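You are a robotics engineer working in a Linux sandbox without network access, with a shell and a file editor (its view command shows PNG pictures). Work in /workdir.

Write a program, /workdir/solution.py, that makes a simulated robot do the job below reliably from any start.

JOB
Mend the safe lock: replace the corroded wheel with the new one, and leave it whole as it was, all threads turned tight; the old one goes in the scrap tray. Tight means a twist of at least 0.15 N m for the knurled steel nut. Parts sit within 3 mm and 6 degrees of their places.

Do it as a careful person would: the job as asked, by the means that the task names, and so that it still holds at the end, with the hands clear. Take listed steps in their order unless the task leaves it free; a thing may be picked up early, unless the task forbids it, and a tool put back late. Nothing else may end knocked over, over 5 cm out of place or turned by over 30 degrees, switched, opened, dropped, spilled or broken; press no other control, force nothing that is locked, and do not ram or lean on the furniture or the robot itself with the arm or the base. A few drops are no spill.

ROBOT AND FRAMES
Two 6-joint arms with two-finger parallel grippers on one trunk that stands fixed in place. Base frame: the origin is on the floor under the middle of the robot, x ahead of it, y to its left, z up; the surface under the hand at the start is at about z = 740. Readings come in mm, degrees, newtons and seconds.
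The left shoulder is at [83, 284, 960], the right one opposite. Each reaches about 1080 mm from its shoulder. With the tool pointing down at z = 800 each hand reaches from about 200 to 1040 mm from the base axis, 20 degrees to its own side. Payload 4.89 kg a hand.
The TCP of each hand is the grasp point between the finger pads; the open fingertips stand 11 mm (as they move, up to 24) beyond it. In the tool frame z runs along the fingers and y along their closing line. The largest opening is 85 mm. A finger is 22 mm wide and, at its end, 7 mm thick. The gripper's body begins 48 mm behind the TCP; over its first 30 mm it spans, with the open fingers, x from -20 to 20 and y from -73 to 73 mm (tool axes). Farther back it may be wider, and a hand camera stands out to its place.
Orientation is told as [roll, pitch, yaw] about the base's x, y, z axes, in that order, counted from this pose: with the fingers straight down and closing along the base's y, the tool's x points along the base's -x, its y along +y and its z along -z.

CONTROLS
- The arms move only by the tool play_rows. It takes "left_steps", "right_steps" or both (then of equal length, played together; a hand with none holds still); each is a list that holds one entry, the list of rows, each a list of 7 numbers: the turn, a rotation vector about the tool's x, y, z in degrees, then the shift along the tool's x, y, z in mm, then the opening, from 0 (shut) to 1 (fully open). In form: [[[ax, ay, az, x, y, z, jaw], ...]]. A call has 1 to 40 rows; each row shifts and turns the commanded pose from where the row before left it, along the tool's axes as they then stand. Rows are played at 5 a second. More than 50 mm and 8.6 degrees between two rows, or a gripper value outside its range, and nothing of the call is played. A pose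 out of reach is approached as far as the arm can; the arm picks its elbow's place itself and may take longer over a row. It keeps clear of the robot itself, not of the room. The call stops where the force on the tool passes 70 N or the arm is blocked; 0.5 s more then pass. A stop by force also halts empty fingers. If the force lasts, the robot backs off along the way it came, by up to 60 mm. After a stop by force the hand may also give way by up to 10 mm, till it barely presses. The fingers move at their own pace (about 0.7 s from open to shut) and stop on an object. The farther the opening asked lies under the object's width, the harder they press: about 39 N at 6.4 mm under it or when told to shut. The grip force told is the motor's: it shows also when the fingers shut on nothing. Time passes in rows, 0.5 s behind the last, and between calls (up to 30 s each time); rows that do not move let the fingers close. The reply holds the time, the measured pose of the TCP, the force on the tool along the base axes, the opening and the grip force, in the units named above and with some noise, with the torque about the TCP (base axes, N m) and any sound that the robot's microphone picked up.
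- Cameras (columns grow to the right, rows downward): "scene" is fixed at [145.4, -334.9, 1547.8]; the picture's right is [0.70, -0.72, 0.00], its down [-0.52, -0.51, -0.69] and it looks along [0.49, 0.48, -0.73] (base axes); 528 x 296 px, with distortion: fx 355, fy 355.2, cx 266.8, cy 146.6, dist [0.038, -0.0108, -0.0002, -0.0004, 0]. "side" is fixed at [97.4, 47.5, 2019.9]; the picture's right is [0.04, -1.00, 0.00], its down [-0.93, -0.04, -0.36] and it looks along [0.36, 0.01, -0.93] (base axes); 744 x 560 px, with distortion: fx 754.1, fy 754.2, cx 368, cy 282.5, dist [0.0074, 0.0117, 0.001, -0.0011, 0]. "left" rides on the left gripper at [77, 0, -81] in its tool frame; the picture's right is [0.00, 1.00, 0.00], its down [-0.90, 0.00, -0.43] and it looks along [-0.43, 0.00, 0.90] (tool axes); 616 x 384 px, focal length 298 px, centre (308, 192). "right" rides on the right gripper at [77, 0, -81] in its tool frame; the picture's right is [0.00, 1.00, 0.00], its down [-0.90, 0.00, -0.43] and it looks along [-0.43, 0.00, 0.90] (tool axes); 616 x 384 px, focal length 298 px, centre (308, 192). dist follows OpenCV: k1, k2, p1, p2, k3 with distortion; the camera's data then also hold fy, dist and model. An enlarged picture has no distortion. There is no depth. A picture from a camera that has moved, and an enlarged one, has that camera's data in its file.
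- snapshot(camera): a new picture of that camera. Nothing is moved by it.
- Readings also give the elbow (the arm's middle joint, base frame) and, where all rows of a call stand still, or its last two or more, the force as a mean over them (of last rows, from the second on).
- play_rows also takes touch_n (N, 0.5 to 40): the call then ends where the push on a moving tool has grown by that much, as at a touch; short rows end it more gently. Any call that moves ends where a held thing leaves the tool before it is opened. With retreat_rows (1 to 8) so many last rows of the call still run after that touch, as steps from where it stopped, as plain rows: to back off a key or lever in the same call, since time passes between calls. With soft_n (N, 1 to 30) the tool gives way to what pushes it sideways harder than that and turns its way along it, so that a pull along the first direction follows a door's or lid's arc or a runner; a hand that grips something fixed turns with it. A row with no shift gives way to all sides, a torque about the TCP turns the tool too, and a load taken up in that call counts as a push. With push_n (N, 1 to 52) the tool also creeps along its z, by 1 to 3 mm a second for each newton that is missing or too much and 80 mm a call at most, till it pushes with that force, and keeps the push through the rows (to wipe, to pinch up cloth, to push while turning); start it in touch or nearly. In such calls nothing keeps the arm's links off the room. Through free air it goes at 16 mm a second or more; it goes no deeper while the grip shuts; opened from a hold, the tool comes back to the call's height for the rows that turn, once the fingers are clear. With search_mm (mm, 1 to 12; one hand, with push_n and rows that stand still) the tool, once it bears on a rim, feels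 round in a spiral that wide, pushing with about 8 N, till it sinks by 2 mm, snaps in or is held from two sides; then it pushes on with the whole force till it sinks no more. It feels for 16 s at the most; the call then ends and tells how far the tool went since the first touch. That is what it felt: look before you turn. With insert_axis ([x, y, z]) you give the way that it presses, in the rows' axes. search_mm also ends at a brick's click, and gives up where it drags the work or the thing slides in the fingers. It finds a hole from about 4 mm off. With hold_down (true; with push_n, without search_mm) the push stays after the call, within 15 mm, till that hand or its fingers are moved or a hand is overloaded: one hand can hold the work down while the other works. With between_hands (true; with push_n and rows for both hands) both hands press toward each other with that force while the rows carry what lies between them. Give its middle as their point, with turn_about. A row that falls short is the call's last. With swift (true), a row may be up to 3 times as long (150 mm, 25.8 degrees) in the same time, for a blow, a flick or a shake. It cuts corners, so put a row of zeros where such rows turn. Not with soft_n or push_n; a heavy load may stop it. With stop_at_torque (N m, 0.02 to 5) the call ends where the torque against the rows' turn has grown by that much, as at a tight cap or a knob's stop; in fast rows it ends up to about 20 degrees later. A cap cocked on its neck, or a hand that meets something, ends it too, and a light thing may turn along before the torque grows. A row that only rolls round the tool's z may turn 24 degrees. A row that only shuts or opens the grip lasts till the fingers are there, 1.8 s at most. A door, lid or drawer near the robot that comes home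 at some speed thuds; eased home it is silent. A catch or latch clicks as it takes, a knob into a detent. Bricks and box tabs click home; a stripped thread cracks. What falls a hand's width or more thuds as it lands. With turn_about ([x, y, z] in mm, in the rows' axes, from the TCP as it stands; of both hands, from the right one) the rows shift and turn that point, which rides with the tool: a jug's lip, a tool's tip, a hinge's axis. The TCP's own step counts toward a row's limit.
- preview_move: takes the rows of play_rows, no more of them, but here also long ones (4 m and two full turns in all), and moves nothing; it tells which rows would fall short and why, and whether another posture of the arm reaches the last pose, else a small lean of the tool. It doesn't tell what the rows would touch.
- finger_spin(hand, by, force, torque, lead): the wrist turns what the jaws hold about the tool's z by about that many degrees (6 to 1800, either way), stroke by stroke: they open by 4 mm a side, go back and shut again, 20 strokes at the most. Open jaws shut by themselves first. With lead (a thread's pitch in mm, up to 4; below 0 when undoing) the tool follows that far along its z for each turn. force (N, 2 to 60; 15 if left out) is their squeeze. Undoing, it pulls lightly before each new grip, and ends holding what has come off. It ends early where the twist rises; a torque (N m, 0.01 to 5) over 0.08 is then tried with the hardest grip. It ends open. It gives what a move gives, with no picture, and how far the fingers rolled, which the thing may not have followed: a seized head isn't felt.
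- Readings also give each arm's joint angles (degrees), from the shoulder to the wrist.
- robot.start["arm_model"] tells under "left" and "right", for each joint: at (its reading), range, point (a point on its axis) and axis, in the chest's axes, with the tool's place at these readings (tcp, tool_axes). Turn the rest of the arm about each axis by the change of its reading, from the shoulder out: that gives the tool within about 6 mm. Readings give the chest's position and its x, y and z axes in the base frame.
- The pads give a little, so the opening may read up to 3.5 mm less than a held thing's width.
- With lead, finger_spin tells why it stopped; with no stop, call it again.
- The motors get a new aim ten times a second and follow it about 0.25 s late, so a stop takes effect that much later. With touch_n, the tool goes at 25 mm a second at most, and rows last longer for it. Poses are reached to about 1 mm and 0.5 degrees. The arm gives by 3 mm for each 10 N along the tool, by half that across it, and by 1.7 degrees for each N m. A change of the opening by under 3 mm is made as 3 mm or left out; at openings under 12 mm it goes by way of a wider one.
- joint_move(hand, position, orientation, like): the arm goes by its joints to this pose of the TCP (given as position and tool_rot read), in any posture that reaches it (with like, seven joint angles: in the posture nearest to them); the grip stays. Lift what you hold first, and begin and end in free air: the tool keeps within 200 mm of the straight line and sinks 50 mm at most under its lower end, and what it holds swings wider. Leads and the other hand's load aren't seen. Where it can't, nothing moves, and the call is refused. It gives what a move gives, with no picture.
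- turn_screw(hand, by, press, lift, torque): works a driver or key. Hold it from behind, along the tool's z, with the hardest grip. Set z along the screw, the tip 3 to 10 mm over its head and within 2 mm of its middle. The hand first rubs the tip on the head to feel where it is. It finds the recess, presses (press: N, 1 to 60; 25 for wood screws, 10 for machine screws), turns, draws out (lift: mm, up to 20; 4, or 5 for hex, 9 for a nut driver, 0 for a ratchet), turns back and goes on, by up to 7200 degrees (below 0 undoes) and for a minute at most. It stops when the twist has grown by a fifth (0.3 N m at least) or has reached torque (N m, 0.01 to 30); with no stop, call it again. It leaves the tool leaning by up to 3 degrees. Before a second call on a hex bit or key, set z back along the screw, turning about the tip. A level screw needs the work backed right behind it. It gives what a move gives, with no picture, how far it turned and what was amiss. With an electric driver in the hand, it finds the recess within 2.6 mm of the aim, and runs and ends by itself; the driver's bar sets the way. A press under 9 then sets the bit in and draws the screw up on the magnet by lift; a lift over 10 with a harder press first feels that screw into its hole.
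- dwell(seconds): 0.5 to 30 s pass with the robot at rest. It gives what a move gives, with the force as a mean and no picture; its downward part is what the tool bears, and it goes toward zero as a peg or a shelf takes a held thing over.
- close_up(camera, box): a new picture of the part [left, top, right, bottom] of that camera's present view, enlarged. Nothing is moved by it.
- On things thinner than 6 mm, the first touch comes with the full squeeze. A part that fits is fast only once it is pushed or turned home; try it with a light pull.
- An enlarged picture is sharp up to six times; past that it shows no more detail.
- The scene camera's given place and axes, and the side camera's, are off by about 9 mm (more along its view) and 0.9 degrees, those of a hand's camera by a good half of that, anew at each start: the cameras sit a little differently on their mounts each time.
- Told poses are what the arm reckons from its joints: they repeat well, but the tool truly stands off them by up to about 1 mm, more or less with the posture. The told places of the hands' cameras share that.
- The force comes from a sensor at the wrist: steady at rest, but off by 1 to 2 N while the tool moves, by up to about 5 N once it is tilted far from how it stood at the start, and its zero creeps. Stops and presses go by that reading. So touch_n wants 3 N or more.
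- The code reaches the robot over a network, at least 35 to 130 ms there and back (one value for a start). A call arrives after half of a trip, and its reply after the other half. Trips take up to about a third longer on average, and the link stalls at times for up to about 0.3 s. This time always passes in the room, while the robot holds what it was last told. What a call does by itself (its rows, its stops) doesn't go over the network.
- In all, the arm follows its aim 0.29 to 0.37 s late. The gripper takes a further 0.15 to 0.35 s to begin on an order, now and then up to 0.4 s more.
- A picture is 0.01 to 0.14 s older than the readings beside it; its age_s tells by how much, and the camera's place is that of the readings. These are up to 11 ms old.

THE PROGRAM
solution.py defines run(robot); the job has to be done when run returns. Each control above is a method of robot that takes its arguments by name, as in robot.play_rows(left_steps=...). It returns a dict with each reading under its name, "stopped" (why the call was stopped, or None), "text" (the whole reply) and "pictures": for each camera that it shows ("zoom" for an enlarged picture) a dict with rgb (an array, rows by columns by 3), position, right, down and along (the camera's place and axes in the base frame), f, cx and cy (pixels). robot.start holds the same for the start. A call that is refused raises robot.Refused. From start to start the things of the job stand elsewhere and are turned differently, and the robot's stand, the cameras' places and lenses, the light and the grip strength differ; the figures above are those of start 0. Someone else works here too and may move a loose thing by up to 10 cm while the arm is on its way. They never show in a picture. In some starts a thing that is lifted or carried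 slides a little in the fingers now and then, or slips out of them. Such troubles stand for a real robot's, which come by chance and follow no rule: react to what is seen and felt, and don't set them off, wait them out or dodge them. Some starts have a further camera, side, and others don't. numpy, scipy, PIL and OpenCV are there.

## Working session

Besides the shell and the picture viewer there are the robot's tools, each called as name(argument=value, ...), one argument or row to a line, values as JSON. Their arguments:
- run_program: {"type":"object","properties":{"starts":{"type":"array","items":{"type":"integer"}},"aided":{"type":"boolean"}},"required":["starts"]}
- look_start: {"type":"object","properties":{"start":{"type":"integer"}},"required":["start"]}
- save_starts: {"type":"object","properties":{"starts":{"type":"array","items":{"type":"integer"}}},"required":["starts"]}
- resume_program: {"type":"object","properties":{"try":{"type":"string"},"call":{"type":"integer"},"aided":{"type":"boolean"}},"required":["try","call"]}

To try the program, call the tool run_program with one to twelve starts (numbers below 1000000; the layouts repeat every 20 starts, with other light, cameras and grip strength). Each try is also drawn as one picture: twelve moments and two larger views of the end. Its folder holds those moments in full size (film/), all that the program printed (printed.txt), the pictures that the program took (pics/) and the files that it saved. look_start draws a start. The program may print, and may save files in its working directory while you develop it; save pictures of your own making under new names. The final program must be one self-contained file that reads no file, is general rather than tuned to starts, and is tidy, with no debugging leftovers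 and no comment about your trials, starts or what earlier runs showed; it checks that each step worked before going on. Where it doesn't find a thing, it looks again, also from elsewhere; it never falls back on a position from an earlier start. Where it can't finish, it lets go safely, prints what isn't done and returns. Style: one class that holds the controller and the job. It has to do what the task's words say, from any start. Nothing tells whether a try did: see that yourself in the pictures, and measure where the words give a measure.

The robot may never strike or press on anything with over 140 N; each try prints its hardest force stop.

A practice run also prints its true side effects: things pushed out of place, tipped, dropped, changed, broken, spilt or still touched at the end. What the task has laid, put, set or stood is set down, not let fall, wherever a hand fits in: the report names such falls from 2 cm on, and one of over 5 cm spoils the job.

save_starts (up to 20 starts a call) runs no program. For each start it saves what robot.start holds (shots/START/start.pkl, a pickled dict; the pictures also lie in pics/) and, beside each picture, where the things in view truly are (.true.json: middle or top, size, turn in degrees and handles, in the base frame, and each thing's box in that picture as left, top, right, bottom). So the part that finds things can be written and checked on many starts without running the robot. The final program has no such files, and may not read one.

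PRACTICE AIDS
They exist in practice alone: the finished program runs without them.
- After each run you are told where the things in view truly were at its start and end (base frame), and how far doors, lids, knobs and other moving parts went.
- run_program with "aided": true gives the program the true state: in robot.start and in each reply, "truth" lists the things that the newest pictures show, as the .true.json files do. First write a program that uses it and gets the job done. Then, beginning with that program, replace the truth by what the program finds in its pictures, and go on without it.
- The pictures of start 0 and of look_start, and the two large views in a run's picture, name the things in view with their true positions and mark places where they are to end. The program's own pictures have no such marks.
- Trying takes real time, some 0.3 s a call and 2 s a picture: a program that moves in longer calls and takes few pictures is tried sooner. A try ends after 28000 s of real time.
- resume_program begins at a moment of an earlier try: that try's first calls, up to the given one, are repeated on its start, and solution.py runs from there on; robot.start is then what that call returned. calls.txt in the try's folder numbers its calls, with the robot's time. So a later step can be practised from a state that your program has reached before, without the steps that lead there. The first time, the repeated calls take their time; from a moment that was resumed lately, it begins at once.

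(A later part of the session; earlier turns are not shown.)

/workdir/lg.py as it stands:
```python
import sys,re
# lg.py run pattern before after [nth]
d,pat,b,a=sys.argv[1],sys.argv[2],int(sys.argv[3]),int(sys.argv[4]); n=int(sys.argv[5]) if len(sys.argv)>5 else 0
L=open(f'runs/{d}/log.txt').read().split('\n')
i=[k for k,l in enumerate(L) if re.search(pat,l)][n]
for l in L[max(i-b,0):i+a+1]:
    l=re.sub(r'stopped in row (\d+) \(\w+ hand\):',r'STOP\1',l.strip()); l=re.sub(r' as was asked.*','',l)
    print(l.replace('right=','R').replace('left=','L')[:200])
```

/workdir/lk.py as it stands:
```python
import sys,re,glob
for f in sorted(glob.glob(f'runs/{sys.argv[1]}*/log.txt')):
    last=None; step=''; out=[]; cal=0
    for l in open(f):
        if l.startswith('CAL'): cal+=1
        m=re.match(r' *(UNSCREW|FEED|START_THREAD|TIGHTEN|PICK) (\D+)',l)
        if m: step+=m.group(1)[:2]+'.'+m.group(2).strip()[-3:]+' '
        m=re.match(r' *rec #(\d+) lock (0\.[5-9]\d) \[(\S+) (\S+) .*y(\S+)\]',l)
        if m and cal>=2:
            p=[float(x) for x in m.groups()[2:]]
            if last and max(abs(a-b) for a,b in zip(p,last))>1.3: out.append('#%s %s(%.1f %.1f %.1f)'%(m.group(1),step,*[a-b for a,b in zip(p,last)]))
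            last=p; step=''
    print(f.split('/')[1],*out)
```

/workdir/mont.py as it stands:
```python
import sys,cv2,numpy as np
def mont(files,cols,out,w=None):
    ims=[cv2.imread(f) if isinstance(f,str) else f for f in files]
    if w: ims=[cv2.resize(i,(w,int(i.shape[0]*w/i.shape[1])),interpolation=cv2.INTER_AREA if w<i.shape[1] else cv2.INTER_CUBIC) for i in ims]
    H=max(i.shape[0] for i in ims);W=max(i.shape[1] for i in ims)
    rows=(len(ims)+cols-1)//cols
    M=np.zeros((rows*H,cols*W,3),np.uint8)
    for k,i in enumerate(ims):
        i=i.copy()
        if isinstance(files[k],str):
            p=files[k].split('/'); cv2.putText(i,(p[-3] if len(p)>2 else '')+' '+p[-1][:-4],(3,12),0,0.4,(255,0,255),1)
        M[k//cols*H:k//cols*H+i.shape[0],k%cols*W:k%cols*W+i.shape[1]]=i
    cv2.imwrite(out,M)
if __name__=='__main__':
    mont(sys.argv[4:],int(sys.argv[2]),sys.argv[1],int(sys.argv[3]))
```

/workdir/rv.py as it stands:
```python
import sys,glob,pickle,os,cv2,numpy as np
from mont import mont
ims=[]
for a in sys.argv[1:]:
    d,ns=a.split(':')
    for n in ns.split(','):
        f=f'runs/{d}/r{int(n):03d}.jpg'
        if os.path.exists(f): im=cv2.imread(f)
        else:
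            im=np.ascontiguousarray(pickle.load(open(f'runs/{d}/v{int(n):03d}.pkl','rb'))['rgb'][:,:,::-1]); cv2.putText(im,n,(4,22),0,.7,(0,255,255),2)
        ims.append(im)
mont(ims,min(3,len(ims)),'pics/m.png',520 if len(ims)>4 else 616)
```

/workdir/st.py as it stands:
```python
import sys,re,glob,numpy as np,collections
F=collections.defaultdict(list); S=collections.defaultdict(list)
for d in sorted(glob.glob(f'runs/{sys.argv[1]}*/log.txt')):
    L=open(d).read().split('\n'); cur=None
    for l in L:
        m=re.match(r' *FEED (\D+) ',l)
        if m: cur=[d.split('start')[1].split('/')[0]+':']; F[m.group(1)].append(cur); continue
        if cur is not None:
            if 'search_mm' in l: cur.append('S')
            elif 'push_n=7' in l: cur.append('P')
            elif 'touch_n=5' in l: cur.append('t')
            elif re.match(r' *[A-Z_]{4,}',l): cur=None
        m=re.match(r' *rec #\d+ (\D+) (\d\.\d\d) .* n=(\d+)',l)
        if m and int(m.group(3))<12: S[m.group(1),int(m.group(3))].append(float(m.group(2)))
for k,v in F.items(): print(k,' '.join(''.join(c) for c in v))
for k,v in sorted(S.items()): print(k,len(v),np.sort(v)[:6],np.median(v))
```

run_program(
  starts=[20,21,22,23,24,25,26,27,28,29],
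  aided=true,
)

```text
start 20: the program ran to its end; ended at 1098 s after 603 calls; force stops 0; side effects: none; picture: runs/020_start20/film.png
truly, at the start (base frame, mm): wheel middle [512.0, 248.0, 761.0], turned -107.0 degrees; safe lock cover middle [635.0, 20.0, 784.0], turned -90.0 degrees; knurled steel nut middle [662.0, 62.0, 809.0], turned -90.0 degrees; knurled steel nut middle [608.0, -22.0, 809.0], turned -90.0 degrees; scrap top [546.0, -200.0, 744.0], turned -65.0 degrees; scrap tray middle [546.0, -200.0, 752.0], turned -65.0 degrees; safe lock plate middle [635.0, 20.0, 775.0], turned -90.0 degrees; safe lock parts board middle [596.0, 301.0, 748.0], turned -107.0 degrees; safe lock leaflet middle [865.0, 20.0, 873.0], turned -90.0 degrees
truly, at the end (base frame, mm): wheel middle [634.0, 34.0, 777.0], turned -90.0 degrees; safe lock cover middle [635.0, 20.0, 784.0], turned -90.0 degrees; knurled steel nut middle [661.0, 62.0, 809.0], turned 9.0 degrees; knurled steel nut middle [607.0, -22.0, 809.0], turned 3.0 degrees; corroded wheel middle [545.0, -200.0, 748.0], turned -90.0 degrees; scrap top [546.0, -200.0, 744.0], turned -65.0 degrees; safe lock parts board middle [596.0, 301.0, 748.0], turned -107.0 degrees; scrap tray middle [546.0, -200.0, 752.0], turned -65.0 degrees
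The lock is mended and shut, and the corroded wheel lies in the scrap tray.

start 21: the program ran to its end; ended at 1006 s after 501 calls; force stops 0; side effects: none; picture: runs/020_start21/film.png
truly, at the start (base frame, mm): wheel middle [573.0, 139.0, 761.0], turned -102.0 degrees; safe lock cover middle [735.0, -80.0, 784.0], turned -90.0 degrees; knurled steel nut middle [762.0, -38.0, 809.0], turned -90.0 degrees; knurled steel nut middle [708.0, -122.0, 809.0], turned -90.0 degrees; scrap top [734.0, -285.0, 744.0], turned -58.0 degrees; safe lock parts board middle [652.0, 199.0, 748.0], turned -102.0 degrees; scrap tray middle [734.0, -285.0, 752.0], turned -58.0 degrees; safe lock plate middle [735.0, -80.0, 775.0], turned -90.0 degrees; safe lock leaflet middle [972.0, -133.0, 873.0], turned -91.0 degrees
truly, at the end (base frame, mm): wheel middle [733.0, -66.0, 777.0], turned -90.0 degrees; safe lock cover middle [734.0, -80.0, 784.0], turned -90.0 degrees; knurled steel nut middle [761.0, -38.0, 809.0], turned 2.0 degrees; knurled steel nut middle [707.0, -122.0, 809.0], turned 10.0 degrees; corroded wheel middle [735.0, -284.0, 748.0], turned -90.0 degrees; scrap top [734.0, -285.0, 744.0], turned -58.0 degrees; scrap tray middle [734.0, -285.0, 752.0], turned -58.0 degrees; safe lock parts board middle [652.0, 199.0, 748.0], turned -102.0 degrees
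The lock is mended and shut, and the corroded wheel lies in the scrap tray.

start 22: the program ran to its end; ended at 996 s after 496 calls; force stops 0; side effects: none; picture: runs/020_start22/film.png
truly, at the start (base frame, mm): wheel middle [541.0, 236.0, 761.0], turned -89.0 degrees; safe lock cover middle [685.0, 70.0, 784.0], turned -90.0 degrees; knurled steel nut middle [712.0, 112.0, 809.0], turned -90.0 degrees; knurled steel nut middle [658.0, 28.0, 809.0], turned -90.0 degrees; scrap top [675.0, -123.0, 744.0], turned -127.0 degrees; safe lock parts board middle [605.0, 313.0, 748.0], turned -89.0 degrees; scrap tray middle [675.0, -123.0, 752.0], turned -127.0 degrees; safe lock plate middle [685.0, 70.0, 775.0], turned -90.0 degrees
truly, at the end (base frame, mm): wheel middle [686.0, 85.0, 777.0], turned -91.0 degrees; safe lock cover middle [687.0, 70.0, 784.0], turned -90.0 degrees; knurled steel nut middle [713.0, 112.0, 809.0], turned -7.0 degrees; knurled steel nut middle [659.0, 28.0, 809.0], turned 3.0 degrees; corroded wheel middle [676.0, -123.0, 748.0], turned -90.0 degrees; scrap top [675.0, -123.0, 744.0], turned -127.0 degrees; safe lock parts board middle [605.0, 313.0, 748.0], turned -89.0 degrees; scrap tray middle [675.0, -123.0, 752.0], turned -127.0 degrees
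The lock is mended and shut, and the corroded wheel lies in the scrap tray.

start 23: the program ran to its end; ended at 1074 s after 539 calls; force stops 0; side effects: none; picture: runs/020_start23/film.png
truly, at the start (base frame, mm): wheel middle [587.0, 176.0, 761.0], turned -92.0 degrees; safe lock cover middle [735.0, -30.0, 784.0], turned -90.0 degrees; knurled steel nut middle [762.0, 12.0, 809.0], turned -90.0 degrees; knurled steel nut middle [708.0, -72.0, 809.0], turned -90.0 degrees; scrap top [721.0, -190.0, 744.0], turned -110.0 degrees; safe lock parts board middle [655.0, 248.0, 748.0], turned -92.0 degrees; scrap tray middle [721.0, -190.0, 752.0], turned -110.0 degrees; safe lock plate middle [735.0, -30.0, 775.0], turned -90.0 degrees
truly, at the end (base frame, mm): wheel middle [736.0, -17.0, 777.0], turned -90.0 degrees; safe lock cover middle [736.0, -31.0, 784.0], turned -90.0 degrees; knurled steel nut middle [763.0, 12.0, 809.0], turned -10.0 degrees; knurled steel nut middle [709.0, -73.0, 809.0], turned 46.0 degrees; corroded wheel middle [721.0, -190.0, 748.0], turned -90.0 degrees; scrap top [721.0, -190.0, 744.0], turned -110.0 degrees; safe lock parts board middle [655.0, 248.0, 748.0], turned -92.0 degrees; scrap tray middle [721.0, -190.0, 752.0], turned -110.0 degrees
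The lock is mended and shut, and the corroded wheel lies in the scrap tray.

start 24: the program ran to its end; ended at 1115 s after 588 calls; force stops 0; side effects: none; picture: runs/020_start24/film.png
truly, at the start (base frame, mm): wheel middle [493.0, 208.0, 761.0], turned -82.0 degrees; safe lock cover middle [635.0, 20.0, 784.0], turned -90.0 degrees; knurled steel nut middle [662.0, 62.0, 809.0], turned -90.0 degrees; knurled steel nut middle [608.0, -22.0, 809.0], turned -90.0 degrees; scrap top [638.0, -196.0, 744.0], turned -123.0 degrees; scrap tray middle [638.0, -196.0, 752.0], turned -123.0 degrees; safe lock parts board middle [547.0, 291.0, 748.0], turned -82.0 degrees; safe lock plate middle [635.0, 20.0, 775.0], turned -90.0 degrees; safe lock leaflet middle [867.0, 37.0, 873.0], turned -86.0 degrees
truly, at the end (base frame, mm): wheel middle [634.0, 34.0, 759.0], turned -90.0 degrees; wheel middle [634.0, 34.0, 768.0], turned -90.0 degrees; wheel middle [634.0, 34.0, 777.0], turned -90.0 degrees; blue drop arm middle [650.0, 2.0, 790.0], turned -90.0 degrees; safe lock cover middle [635.0, 20.0, 784.0], turned -90.0 degrees; knurled steel nut middle [661.0, 62.0, 809.0], turned 18.0 degrees; knurled steel nut middle [607.0, -22.0, 809.0], turned 14.0 degrees; corroded wheel middle [638.0, -195.0, 748.0], turned -90.0 degrees; scrap top [638.0, -196.0, 744.0], turned -123.0 degrees; safe lock parts board middle [547.0, 291.0, 748.0], turned -82.0 degrees; scrap tray middle [638.0, -196.0, 752.0], turned -123.0 degrees
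Starting the step anew: the new wheel slipped out of the fingers.
Starting the step anew: the new wheel slipped out of the fingers.
The lock is mended and shut, and the corroded wheel lies in the scrap tray.

start 25: the program ran to its end; ended at 974 s after 489 calls; force stops 0; side effects: none; picture: runs/020_start25/film.png
truly, at the start (base frame, mm): wheel middle [521.0, 237.0, 761.0], turned -101.0 degrees; safe lock cover middle [635.0, 70.0, 784.0], turned -90.0 degrees; knurled steel nut middle [662.0, 112.0, 809.0], turned -90.0 degrees; knurled steel nut middle [608.0, 28.0, 809.0], turned -90.0 degrees; scrap top [548.0, -137.0, 744.0], turned -102.0 degrees; scrap tray middle [548.0, -137.0, 752.0], turned -102.0 degrees; safe lock parts board middle [599.0, 298.0, 748.0], turned -101.0 degrees; safe lock plate middle [635.0, 70.0, 775.0], turned -90.0 degrees; safe lock leaflet middle [861.0, 70.0, 873.0], turned -92.0 degrees
truly, at the end (base frame, mm): wheel middle [634.0, 84.0, 777.0], turned -91.0 degrees; safe lock cover middle [635.0, 71.0, 784.0], turned -90.0 degrees; knurled steel nut middle [662.0, 112.0, 809.0], turned 15.0 degrees; knurled steel nut middle [608.0, 28.0, 809.0], turned -3.0 degrees; corroded wheel middle [547.0, -138.0, 748.0], turned -90.0 degrees; scrap top [548.0, -137.0, 744.0], turned -102.0 degrees; safe lock parts board middle [599.0, 298.0, 748.0], turned -101.0 degrees; scrap tray middle [548.0, -137.0, 752.0], turned -102.0 degrees
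The lock is mended and shut, and the corroded wheel lies in the scrap tray.

start 26: the program ran to its end; ended at 1520 s after 808 calls; force stops 0; side effects: none; picture: runs/020_start26/film.png
truly, at the start (base frame, mm): wheel middle [593.0, 223.0, 761.0], turned -90.0 degrees; safe lock cover middle [735.0, 20.0, 784.0], turned -90.0 degrees; knurled steel nut middle [762.0, 62.0, 809.0], turned -90.0 degrees; knurled steel nut middle [708.0, -22.0, 809.0], turned -90.0 degrees; scrap top [705.0, -237.0, 744.0], turned -121.0 degrees; scrap tray middle [705.0, -237.0, 752.0], turned -121.0 degrees; safe lock parts board middle [658.0, 297.0, 748.0], turned -90.0 degrees; safe lock plate middle [735.0, 20.0, 775.0], turned -90.0 degrees
truly, at the end (base frame, mm): 
Starting the step anew: the nut slipped out of the fingers.
Starting the step anew: the drop arm slipped out of the fingers.
Starting the step anew: the nut in the fingers could not be made out.
Starting the step anew: the nut in the fingers could not be made out.
Starting the step anew: the nut does not sit right.
Starting the step anew: the nut in the fingers could not be made out.
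Starting the step anew: the nut in the fingers could not be made out.
Starting the step anew: the nut in the fingers could not be made out.
Starting the step anew: the nut in the fingers could not be made out.
The job is not done: the nut in the fingers could not be made out. Not in the lock: nut, corroded wheel.

start 27: the program ran to its end; ended at 1062 s after 536 calls; force stops 0; side effects: none; picture: runs/020_start27/film.png
truly, at the start (base frame, mm): wheel middle [563.0, 204.0, 761.0], turned -88.0 degrees; safe lock cover middle [635.0, 70.0, 784.0], turned -90.0 degrees; knurled steel nut middle [662.0, 112.0, 809.0], turned -90.0 degrees; knurled steel nut middle [608.0, 28.0, 809.0], turned -90.0 degrees; scrap top [592.0, -122.0, 744.0], turned -53.0 degrees; safe lock parts board middle [625.0, 281.0, 748.0], turned -88.0 degrees; scrap tray middle [592.0, -122.0, 752.0], turned -53.0 degrees; safe lock plate middle [635.0, 70.0, 775.0], turned -90.0 degrees; safe lock leaflet middle [871.0, 107.0, 873.0], turned -87.0 degrees
truly, at the end (base frame, mm): wheel middle [635.0, 85.0, 759.0], turned -90.0 degrees; wheel middle [635.0, 85.0, 768.0], turned -90.0 degrees; wheel middle [635.0, 85.0, 777.0], turned -90.0 degrees; drive cam middle [634.0, 85.0, 786.0], turned -90.0 degrees; blue drop arm middle [651.0, 52.0, 790.0], turned -91.0 degrees; safe lock cover middle [634.0, 71.0, 784.0], turned -90.0 degrees; knurled steel nut middle [662.0, 113.0, 809.0], turned 13.0 degrees; knurled steel nut middle [608.0, 29.0, 809.0], turned 6.0 degrees; corroded wheel middle [592.0, -122.0, 748.0], turned -90.0 degrees; scrap top [592.0, -122.0, 744.0], turned -53.0 degrees; safe lock parts board middle [625.0, 281.0, 748.0],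 turned -88.0 degrees; scrap tray middle [592.0, -122.0, 752.0], turned -53.0 degrees
Starting the step anew: the cover slipped out of the fingers.
Starting the step anew: the drop arm slipped out of the fingers.
The lock is mended and shut, and the corroded wheel lies in the scrap tray.

start 28: the program ran to its end; ended at 1003 s after 488 calls; force stops 0; side effects: none; picture: runs/020_start28/film.png
truly, at the start (base frame, mm): wheel middle [592.0, 167.0, 761.0], turned -91.0 degrees; safe lock cover middle [735.0, -30.0, 784.0], turned -90.0 degrees; knurled steel nut middle [762.0, 12.0, 809.0], turned -90.0 degrees; knurled steel nut middle [708.0, -72.0, 809.0], turned -90.0 degrees; scrap top [673.0, -242.0, 744.0], turned -123.0 degrees; safe lock parts board middle [659.0, 241.0, 748.0], turned -91.0 degrees; scrap tray middle [673.0, -242.0, 752.0], turned -123.0 degrees; safe lock plate middle [735.0, -30.0, 775.0], turned -90.0 degrees
truly, at the end (base frame, mm): wheel middle [735.0, -17.0, 777.0], turned -90.0 degrees; safe lock cover middle [735.0, -30.0, 784.0], turned -90.0 degrees; knurled steel nut middle [761.0, 12.0, 809.0], turned -50.0 degrees; knurled steel nut middle [708.0, -73.0, 809.0], turned 54.0 degrees; corroded wheel middle [673.0, -242.0, 748.0], turned -89.0 degrees; scrap top [673.0, -242.0, 744.0], turned -123.0 degrees; safe lock parts board middle [659.0, 241.0, 748.0], turned -91.0 degrees; scrap tray middle [673.0, -242.0, 752.0], turned -123.0 degrees
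The lock is mended and shut, and the corroded wheel lies in the scrap tray.

start 29: the program ran to its end; ended at 1118 s after 581 calls; force stops 0; side effects: none; picture: runs/020_start29/film.png
truly, at the start (base frame, mm): wheel middle [563.0, 145.0, 761.0], turned -93.0 degrees; safe lock cover middle [685.0, -30.0, 784.0], turned -90.0 degrees; knurled steel nut middle [712.0, 12.0, 809.0], turned -90.0 degrees; knurled steel nut middle [658.0, -72.0, 809.0], turned -90.0 degrees; scrap top [665.0, -206.0, 744.0], turned -123.0 degrees; safe lock parts board middle [631.0, 217.0, 748.0], turned -93.0 degrees; scrap tray middle [665.0, -206.0, 752.0], turned -123.0 degrees; safe lock plate middle [685.0, -30.0, 775.0], turned -90.0 degrees
truly, at the end (base frame, mm): wheel middle [685.0, -16.0, 777.0], turned -90.0 degrees; safe lock cover middle [686.0, -30.0, 784.0], turned -90.0 degrees; knurled steel nut middle [712.0, 12.0, 809.0], turned 48.0 degrees; knurled steel nut middle [658.0, -72.0, 809.0], turned 175.0 degrees; corroded wheel middle [665.0, -206.0, 748.0], turned -90.0 degrees; scrap top [665.0, -206.0, 744.0], turned -123.0 degrees; safe lock parts board middle [631.0, 217.0, 748.0], turned -93.0 degrees; scrap tray middle [665.0, -206.0, 752.0], turned -123.0 degrees
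Starting the step anew: the nut slipped out of the fingers.
Starting the step anew: the nut slipped out of the fingers.
The lock is mended and shut, and the corroded wheel lies in the scrap tray.
```

```bash
cd /workdir && grep -n "SETBACK\|PUT_IN\|TAKE_OUT" runs/020_start26/log.txt; python st.py 020; python lk.py 020
```

```text
52:TAKE_OUT nut
119:!!! SETBACK set_down the nut slipped out of the fingers
129:TAKE_OUT nut
171:TAKE_OUT nut
242:TAKE_OUT cover
267:TAKE_OUT drop arm
280:!!! SETBACK pick the drop arm slipped out of the fingers
290:TAKE_OUT drop arm
319:TAKE_OUT drive cam
395:PUT_IN new wheel
439:PUT_IN drive cam
483:PUT_IN drop arm
527:PUT_IN cover
571:PUT_IN nut
663:PUT_IN nut
692:!!! SETBACK feed the nut in the fingers could not be made out
712:PUT_IN nut
741:!!! SETBACK feed the nut in the fingers could not be made out
761:PUT_IN nut
880:!!! SETBACK put_in the nut does not sit right
890:PUT_IN nut
967:!!! SETBACK feed the nut in the fingers could not be made out
987:PUT_IN nut
1016:!!! SETBACK feed the nut in the fingers could not be made out
1036:PUT_IN nut
1065:!!! SETBACK feed the nut in the fingers could not be made out
1085:PUT_IN nut
1114:!!! SETBACK feed the nut in the fingers could not be made out
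1134:PUT_IN nut
1163:!!! SETBACK feed the nut in the fingers could not be made out
new wheel 20:t 21:t 22:t 23:t 24: 24:t 25:t 26:t 27:t 28:t 29:t
drive cam 20:t 21:t 22:t 23:t 24:t 25:t 26:t 27:t 28:t 29:t
drop arm 20:t 21:t 22:t 23:t 24:t 25:t 26:t 27:t 28:t 29:t
cover 20:t 21:t 22:t 23:tPPPt 24:tP 25:t 26:tP 27:t 28:t 29:tP
nut 20:t 20:t 21:tPP 21:t 22:t 22:tPPPt 23:t 23:t 24:t 24:t 25:tPP 25:t 26:t 26: 26: 26:t 26: 26: 26: 26: 26: 27:t 27:t 28:t 28:t 29:t 29: 29:t
('corroded wheel', 4) 12 [0.54 0.55 0.55 0.56 0.56 0.56] 0.5700000000000001
('corroded wheel', 9) 50 [0.69 0.71 0.71 0.71 0.71 0.73] 0.81
('corroded wheel', 10) 10 [0.7  0.73 0.74 0.75 0.75 0.75] 0.75
('cover', 1) 11 [0.69 0.76 0.78 0.79 0.79 0.8 ] 0.8
('cover', 9) 46 [0.1  0.11 0.12 0.13 0.71 0.75] 0.8
('cover', 10) 32 [0.75 0.76 0.77 0.77 0.77 0.77] 0.78
('drive cam', 1) 10 [0.79 0.8  0.8  0.8  0.8  0.82] 0.81
('drive cam', 9) 42 [0.77 0.79 0.79 0.79 0.8  0.8 ] 0.83
('drive cam', 10) 30 [0.75 0.77 0.77 0.77 0.78 0.78] 0.79
('drop arm', 1) 12 [0.71 0.72 0.73 0.76 0.76 0.79] 0.79
('drop arm', 9) 46 [0.75 0.75 0.76 0.77 0.77 0.77] 0.825
('drop arm', 10) 31 [0.68 0.7  0.71 0.71 0.71 0.72] 0.73
('lock', 1) 149 [0.15 0.16 0.18 0.26 0.27 0.27] 0.65
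('lock', 3) 170 [0.56 0.58 0.58 0.59 0.59 0.59] 0.66
('lock', 9) 100 [0.59 0.6  0.6  0.61 0.61 0.61] 0.68
('new wheel', 1) 12 [0.77 0.79 0.8  0.8  0.8  0.81] 0.81
('new wheel', 4) 166 [0. 0. 0. 0. 0. 0.] 0.0
('new wheel', 9) 48 [0.25 0.27 0.78 0.79 0.79 0.8 ] 0.82
('new wheel', 10) 21 [0.73 0.73 0.75 0.76 0.76 0.77] 0.78
('nut', 1) 31 [0.6  0.6  0.62 0.64 0.64 0.65] 0.72
('nut', 4) 10 [0.46 0.47 0.53 0.56 0.57 0.6 ] 0.585
('nut', 9) 112 [0.17 0.17 0.19 0.24 0.24 0.36] 0.745
('nut', 10) 79 [0.4  0.4  0.43 0.45 0.45 0.46] 0.82
('scrap tray', 1) 10 [0.54 0.64 0.64 0.67 0.7  0.71] 0.705
('scrap tray', 3) 58 [0.51 0.6  0.61 0.61 0.61 0.61] 0.7
020_start20
020_start21
020_start22
020_start23
020_start24 #50 PI.eel (1.6 0.1 -0.2) #137 (0.0 -1.3 -0.1)
020_start25 #99 TI.nut (0.1 1.5 -0.1)
020_start26
020_start27
020_start28
020_start29
```

```bash
cd /workdir && python lg.py 020_start26 "SETBACK feed" 45 5 0
```

```text
c453 L1 t870 [762.2 63.1 89.5|r0.0 p-0.1 y15.9] F -0.3 -0.6 -1.5 Tz 0.0 w 30.4 0.0
wring -> True
c454 L4 t872 [762.6 62.9 113.8|r0.0 p-0.2 y15.9] F -0.3 -0.7 -1.7 Tz 0.01 w 30.4 0.0
SITS_RIGHT nut
LOCATE lock
c455 L5 t875 [744.0 71.1 143.1|r-0.1 p-0.3 y0.0] F -0.5 -0.7 -1.6 Tz 0.0 w 84.8 0.1
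c457 L6 t876 [744.4 -29.3 143.4|r-0.0 p-0.2 y0.1] F -0.7 -0.7 -1.0 Tz 0.01 w 84.8 0.1
rec #105 lock 0.66 [736.0 21.0 0.0|r-0.1 p-0.0 y-0.0] n=3 0.6s
rec #106 lock 0.66 [735.7 21.0 0.3|r-0.2 p0.1 y-0.0] n=3 0.6s
inspect lock [735.8 21.0 0.3|r-0.2 p0.0 y-0.0]
c459 L7 t880 [771.0 113.5 176.3|r0.0 p0.2 y0.0] F -0.6 -1.0 -1.5 Tz 0.0 w 84.8 0.1
c461 L6 t882 [771.5 13.2 176.0|r0.2 p0.3 y0.1] F -0.3 0.0 -1.4 Tz 0.0 w 84.8 0.2
rec #107 nut 0.71 [761.3 64.2 65.6|r0.6 p-0.4 y-8.0] n=9 0.1s
rec #108 nut 0.76 [761.7 62.6 64.2|r0.3 p-0.0 y-8.0] n=9 0.1s
inspect nut [762.5 63.1 62.1|r-0.1 p-0.4 y-0.0] err [ 0.4  0.1 -0.4] true tilt 0 yaw 91.0
sits_right -> True
PUT_IN nut
PICK_UPRIGHT nut [708.8 -20.8 62.5|r-0.2 p0.0 y-0.0]
PICK nut
APPROACH nut
LOCATE nut
c463 L8 t885 [621.7 69.4 114.1|r0.0 p0.0 y0.0] F -0.1 -0.5 -1.3 Tz 0.0 w 84.8 0.0
c465 L6 t887 [621.4 -30.1 114.1|r0.1 p0.1 y-0.0] F -0.4 -0.8 -1.3 Tz 0.0 w 84.8 0.0
rec #109 nut 0.69 [612.9 19.9 -0.5|r2.4 p-3.1 y-0.2] n=9 0.1s
rec #110 nut 0.67 [614.4 18.6 -2.9|r2.9 p-4.2 y-0.2] n=9 0.1s
inspect nut [614.6 19.1 -3.7|r2.5 p-4.9 y-0.2] err [-0.   0.8 -3.2] true tilt 180 yaw 187.0
CHOOSE_HOLD nut
choose_hold -> fit [612.3 17.9 22.7|r2.5 p-4.9 y-0.2] w22
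c467 L4 t890 [610.4 16.9 115.0|r2.3 p-5.1 y-0.1] F -0.5 -0.5 -1.4 Tz 0.0 w 31.1 0.2
c468 L13 touch_n=8 t893 [610.7 17.0 51.1|r2.3 p-5.1 y-0.1] F -0.6 -0.1 -0.9 Tz 0.01 w 31.1 0.1
rec #111 nut 0.65 [614.6 18.9 -3.7|r2.5 p-4.9 y0.5] n=1 0.1s
c470 L1 t894 [610.7 16.9 49.0|r2.3 p-5.0 y-0.1] F -0.6 -0.2 -0.6 Tz 0.01 w 31.1 0.1
c471 L11 touch_n=4 t897 [612.8 17.5 25.1|r2.8 p-5.1 y-0.1] F -0.7 -0.2 0.0 Tz 0.0 w 31.1 0.0 STOP11 TOUCH
c472 L1 t898 [612.8 17.5 26.1|r2.8 p-5.1 y-0.1] F -0.4 0.0 -0.8 Tz 0.0 w 31.1 0.0
c473 L1 t900 [612.8 17.4 26.2|r2.8 p-5.1 y-0.1] F -0.4 -0.5 -0.9 Tz 0.0 w 22.0 43.8
c474 L3 touch_n=9 t901 [612.9 17.5 38.3|r2.8 p-5.1 y-0.1] F -0.5 -0.8 -1.8 Tz 0.0 w 22.0 43.4
rec #112 nut 0.40 [626.1 19.9 5.2|r2.8 p-28.2 y1.2] n=10 0.1s
held [-0.9 0.0 -30.0|r-0.2 p0.2 y-0.1]
START_THREAD nut
FEED nut 7.7 135.1
c476 L21 t906 [709.2 -20.3 114.5|r0.3 p-0.3 y135.1] F -0.6 -0.4 -1.5 Tz 0.0 w 22.0 43.4
c477 L1 touch_n=8 t907 [709.0 -19.9 110.3|r0.3 p-0.3 y135.0] F -0.6 -0.1 -1.6 Tz 0.0 w 22.0 44.1
rec #113 lock 0.60 [735.4 21.1 0.3|r-0.2 p0.2 y0.1] n=1 0.2s
rec #114 nut 0.47 [701.4 -11.6 77.1|r0.2 p-26.4 y133.8] n=10 0.1s
held [-0.9 0.0 -30.0|r-0.2 p0.2 y-0.1]
!!! SETBACK feed the nut in the fingers could not be made out
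RECOVER
c480 L6 touch_n=9 t909 [708.7 -20.1 120.6|r0.3 p-0.3 y135.0] F -0.6 -0.5 -1.8 Tz -0.02 w 22.0 43.8
SET_ASIDE nut
SET_DOWN [613.8 20.3 30.0|r0.0 p-0.2 y0.2]
c481 L19 t914 [614.3 20.1 62.5|r-0.2 p-0.2 y0.4] F -0.1 -0.3 -1.5 Tz -0.01 w 22.0 43.7
```

View /workdir/runs/020_start26/film.png

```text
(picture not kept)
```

```bash
cd /workdir && python lg.py 020_start26 "SETBACK set_down" 8 50 0; python rv.py 020_start26:109,110,112,114
```

```text
is_fast -> False
c92 L4 touch_n=9 t201 [708.0 -22.0 115.8|r0.1 p-0.1 y137.9] F -0.1 -0.4 -0.8 Tz -0.01 w 21.2 44.0
rec #21 nut 0.85 [707.7 -21.3 87.1|r0.1 p-0.7 y137.8] n=10 0.1s
held [0.7 -0.3 -28.7|r-0.0 p-0.6 y0.0]
SET_ASIDE nut
SET_DOWN [612.7 20.7 28.7|r-0.0 p0.6 y-0.0]
c94 L20 t204 [670.7 -5.5 108.7|r-0.3 p0.2 y84.0] F 0.1 -0.3 0.2 Tz 0.0 w 0.0 31.8 STOP10 the held thing left the tool; the commanded
c95 L1 t205 [670.6 -5.5 108.7|r-0.2 p0.2 y84.0] F 0.3 -0.5 0.1 Tz -0.01 w 34.0 0.1
!!! SETBACK set_down the nut slipped out of the fingers
RECOVER
c96 L1 t206 [670.6 -5.5 108.8|r-0.2 p0.2 y84.0] F 0.1 -0.3 0.0 Tz -0.01 w 40.0 0.1
c97 L3 t208 [670.6 -5.5 129.0|r-0.3 p0.2 y84.0] F -0.4 -0.6 -0.2 Tz 0.0 w 40.0 0.1
LOCATE lock
c98 L13 t212 [743.6 71.1 142.7|r0.2 p0.1 y0.0] F -0.4 -0.3 -0.1 Tz 0.0 w 85.1 0.0
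c100 L6 t214 [742.9 -29.3 143.8|r0.3 p0.1 y0.1] F -0.2 0.5 0.0 Tz 0.0 w 85.1 0.1
rec #22 lock 0.67 [735.2 20.7 0.2|r0.0 p0.0 y-0.2] n=3 0.7s
rec #23 lock 0.69 [735.1 20.2 0.5|r-0.1 p-0.0 y-0.1] n=3 0.7s
inspect lock [735.1 20.3 0.4|r-0.1 p0.0 y-0.2]
TAKE_OUT nut
PICK nut
APPROACH nut
LOCATE nut
c102 L6 t217 [680.0 45.6 193.7|r-0.0 p-0.2 y0.1] F -0.3 -0.2 -0.5 Tz 0.0 w 85.1 0.1
c104 L6 t219 [679.6 -54.5 194.7|r0.2 p-0.1 y0.1] F -0.2 0.0 -0.3 Tz 0.01 w 85.1 0.1
rec #24 nut 0.24 [683.8 -5.9 76.1|r-7.7 p2.0 y91.9] n=9 0.1s
rec #25 nut 0.24 [672.8 -0.1 81.5|r-5.7 p-2.4 y76.1] n=9 0.1s
inspect nut None
SEARCH nut [671.2  -5.   86.5]
c106 L8 t222 [634.1 -4.6 303.2|r-0.1 p9.7 y-0.1] F 0.1 -0.5 -0.2 Tz -0.02 w 85.1 0.0
rec #27 nut 0.60 [644.8 -9.0 1.3|r4.9 p-6.9 y-0.5] n=4 0.1s
rec #27 nut 0.67 [642.4 -9.3 22.0|r-176.4 p-4.3 y179.8] n=4 0.1s
rec #27 nut 0.35 [633.6 -10.2 9.9|r-1.6 p81.6 y2.1] n=144 0.4s
c109 L14 t226 [643.8 -42.8 309.1|r0.2 p5.2 y89.9] F 0.0 -0.3 -0.1 Tz 0.0 w 85.1 0.2
cross nut [644.9 -8.6 -0.9|r8.2 p-6.5 y-0.4]
c111 L14 t230 [653.2 40.4 114.5|r-0.3 p-0.2 y-0.4] F 0.3 -0.1 0.1 Tz -0.01 w 85.1 0.0
c113 L6 t232 [652.7 -59.9 114.4|r0.1 p-0.1 y0.3] F -0.3 -0.2 0.4 Tz 0.0 w 85.1 0.2
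rec #29 nut 0.63 [644.7 -9.4 -2.7|r-5.8 p-4.1 y75.9] n=9 0.1s
rec #30 nut 0.65 [643.8 -9.5 -2.9|r-2.9 p-6.7 y92.4] n=9 0.1s
inspect nut [644.6 -10.1 -4.0|r-4.5 p-2.3 y83.9]
CHOOSE_HOLD nut
choose_hold -> fit [642.4 -11.0 22.4|r-5.0 p-0.7 y103.8] w22
c115 L16 t238 [640.8 -11.8 114.1|r-4.7 p-0.5 y103.6] F -0.2 -0.4 0.4 Tz 0.01 w 31.1 0.1
c116 L13 touch_n=8 t242 [641.0 -11.9 50.3|r-4.7 p-0.6 y103.5] F -0.1 -0.2 0.1 Tz 0.01 w 31.1 0.0
rec #31 nut 0.64 [644.8 -10.4 -4.0|r-4.5 p-2.4 y84.4] n=1 0.1s
c118 L1 t243 [640.9 -12.1 48.6|r-5.2 p-0.8 y103.9] F -0.1 -0.1 0.2 Tz 0.01 w 31.1 0.1
c119 L11 touch_n=4 t246 [643.3 -11.7 25.3|r-5.2 p-0.8 y103.9] F -0.5 0.1 0.5 Tz 0.0 w 31.1 0.1 STOP11 TOUCH
c120 L1 t246 [643.3 -11.7 26.2|r-5.2 p-0.8 y103.9] F -0.3 0.4 0.0 Tz 0.0 w 31.1 0.0
c121 L1 t248 [643.4 -11.7 26.3|r-5.2 p-0.8 y103.9] F -0.4 0.3 0.0 Tz 0.0 w 21.6 43.4
c122 L4 touch_n=9 t250 [643.1 -11.4 38.5|r-5.2 p-0.8 y103.9] F -0.3 0.0 -0.6 Tz -0.01 w 21.6 43.5
rec #32 nut 0.49 [645.1 -5.0 3.0|r-10.8 p13.8 y82.5] n=10 0.1s
held [0.5 1.1 -30.3|r0.2 p0.1 y-20.1]
SET_ASIDE nut
SET_DOWN [612.9 19.1 30.4|r-0.0 p-0.1 y19.9]
c124 L16 t254 [612.9 18.1 62.8|r0.1 p0.0 y20.0] F 0.1 -0.2 -0.6 Tz -0.01 w 21.6 43.9
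c125 L5 touch_n=4 t255 [613.1 18.2 42.4|r0.0 p-0.1 y20.0] F -0.2 0.2 -0.2 Tz 0.01 w 21.6 44.1
c126 L15 touch_n=4 t259 [613.1 18.4 27.2|r0.0 p-0.1 y20.0] F -0.2 -0.1 -0.3 Tz 0.01 w 21.6 44.1 STOP13 TOUCH
c127 L1 t260 [613.0 18.4 27.9|r0.0 p-0.1 y20.0] F -0.4 0.1 -0.8 Tz 0.0 w 21.6 44.3
c128 L1 t261 [613.0 18.4 28.0|r0.0 p-0.1 y20.0] F -0.4 -0.2 -0.4 Tz 0.01 w 31.7 0.1
c129 L4 t262 [613.0 18.3 52.1|r0.0 p-0.1 y20.0] F -0.4 0.2 -0.6 Tz -0.01 w 31.7 0.1
```

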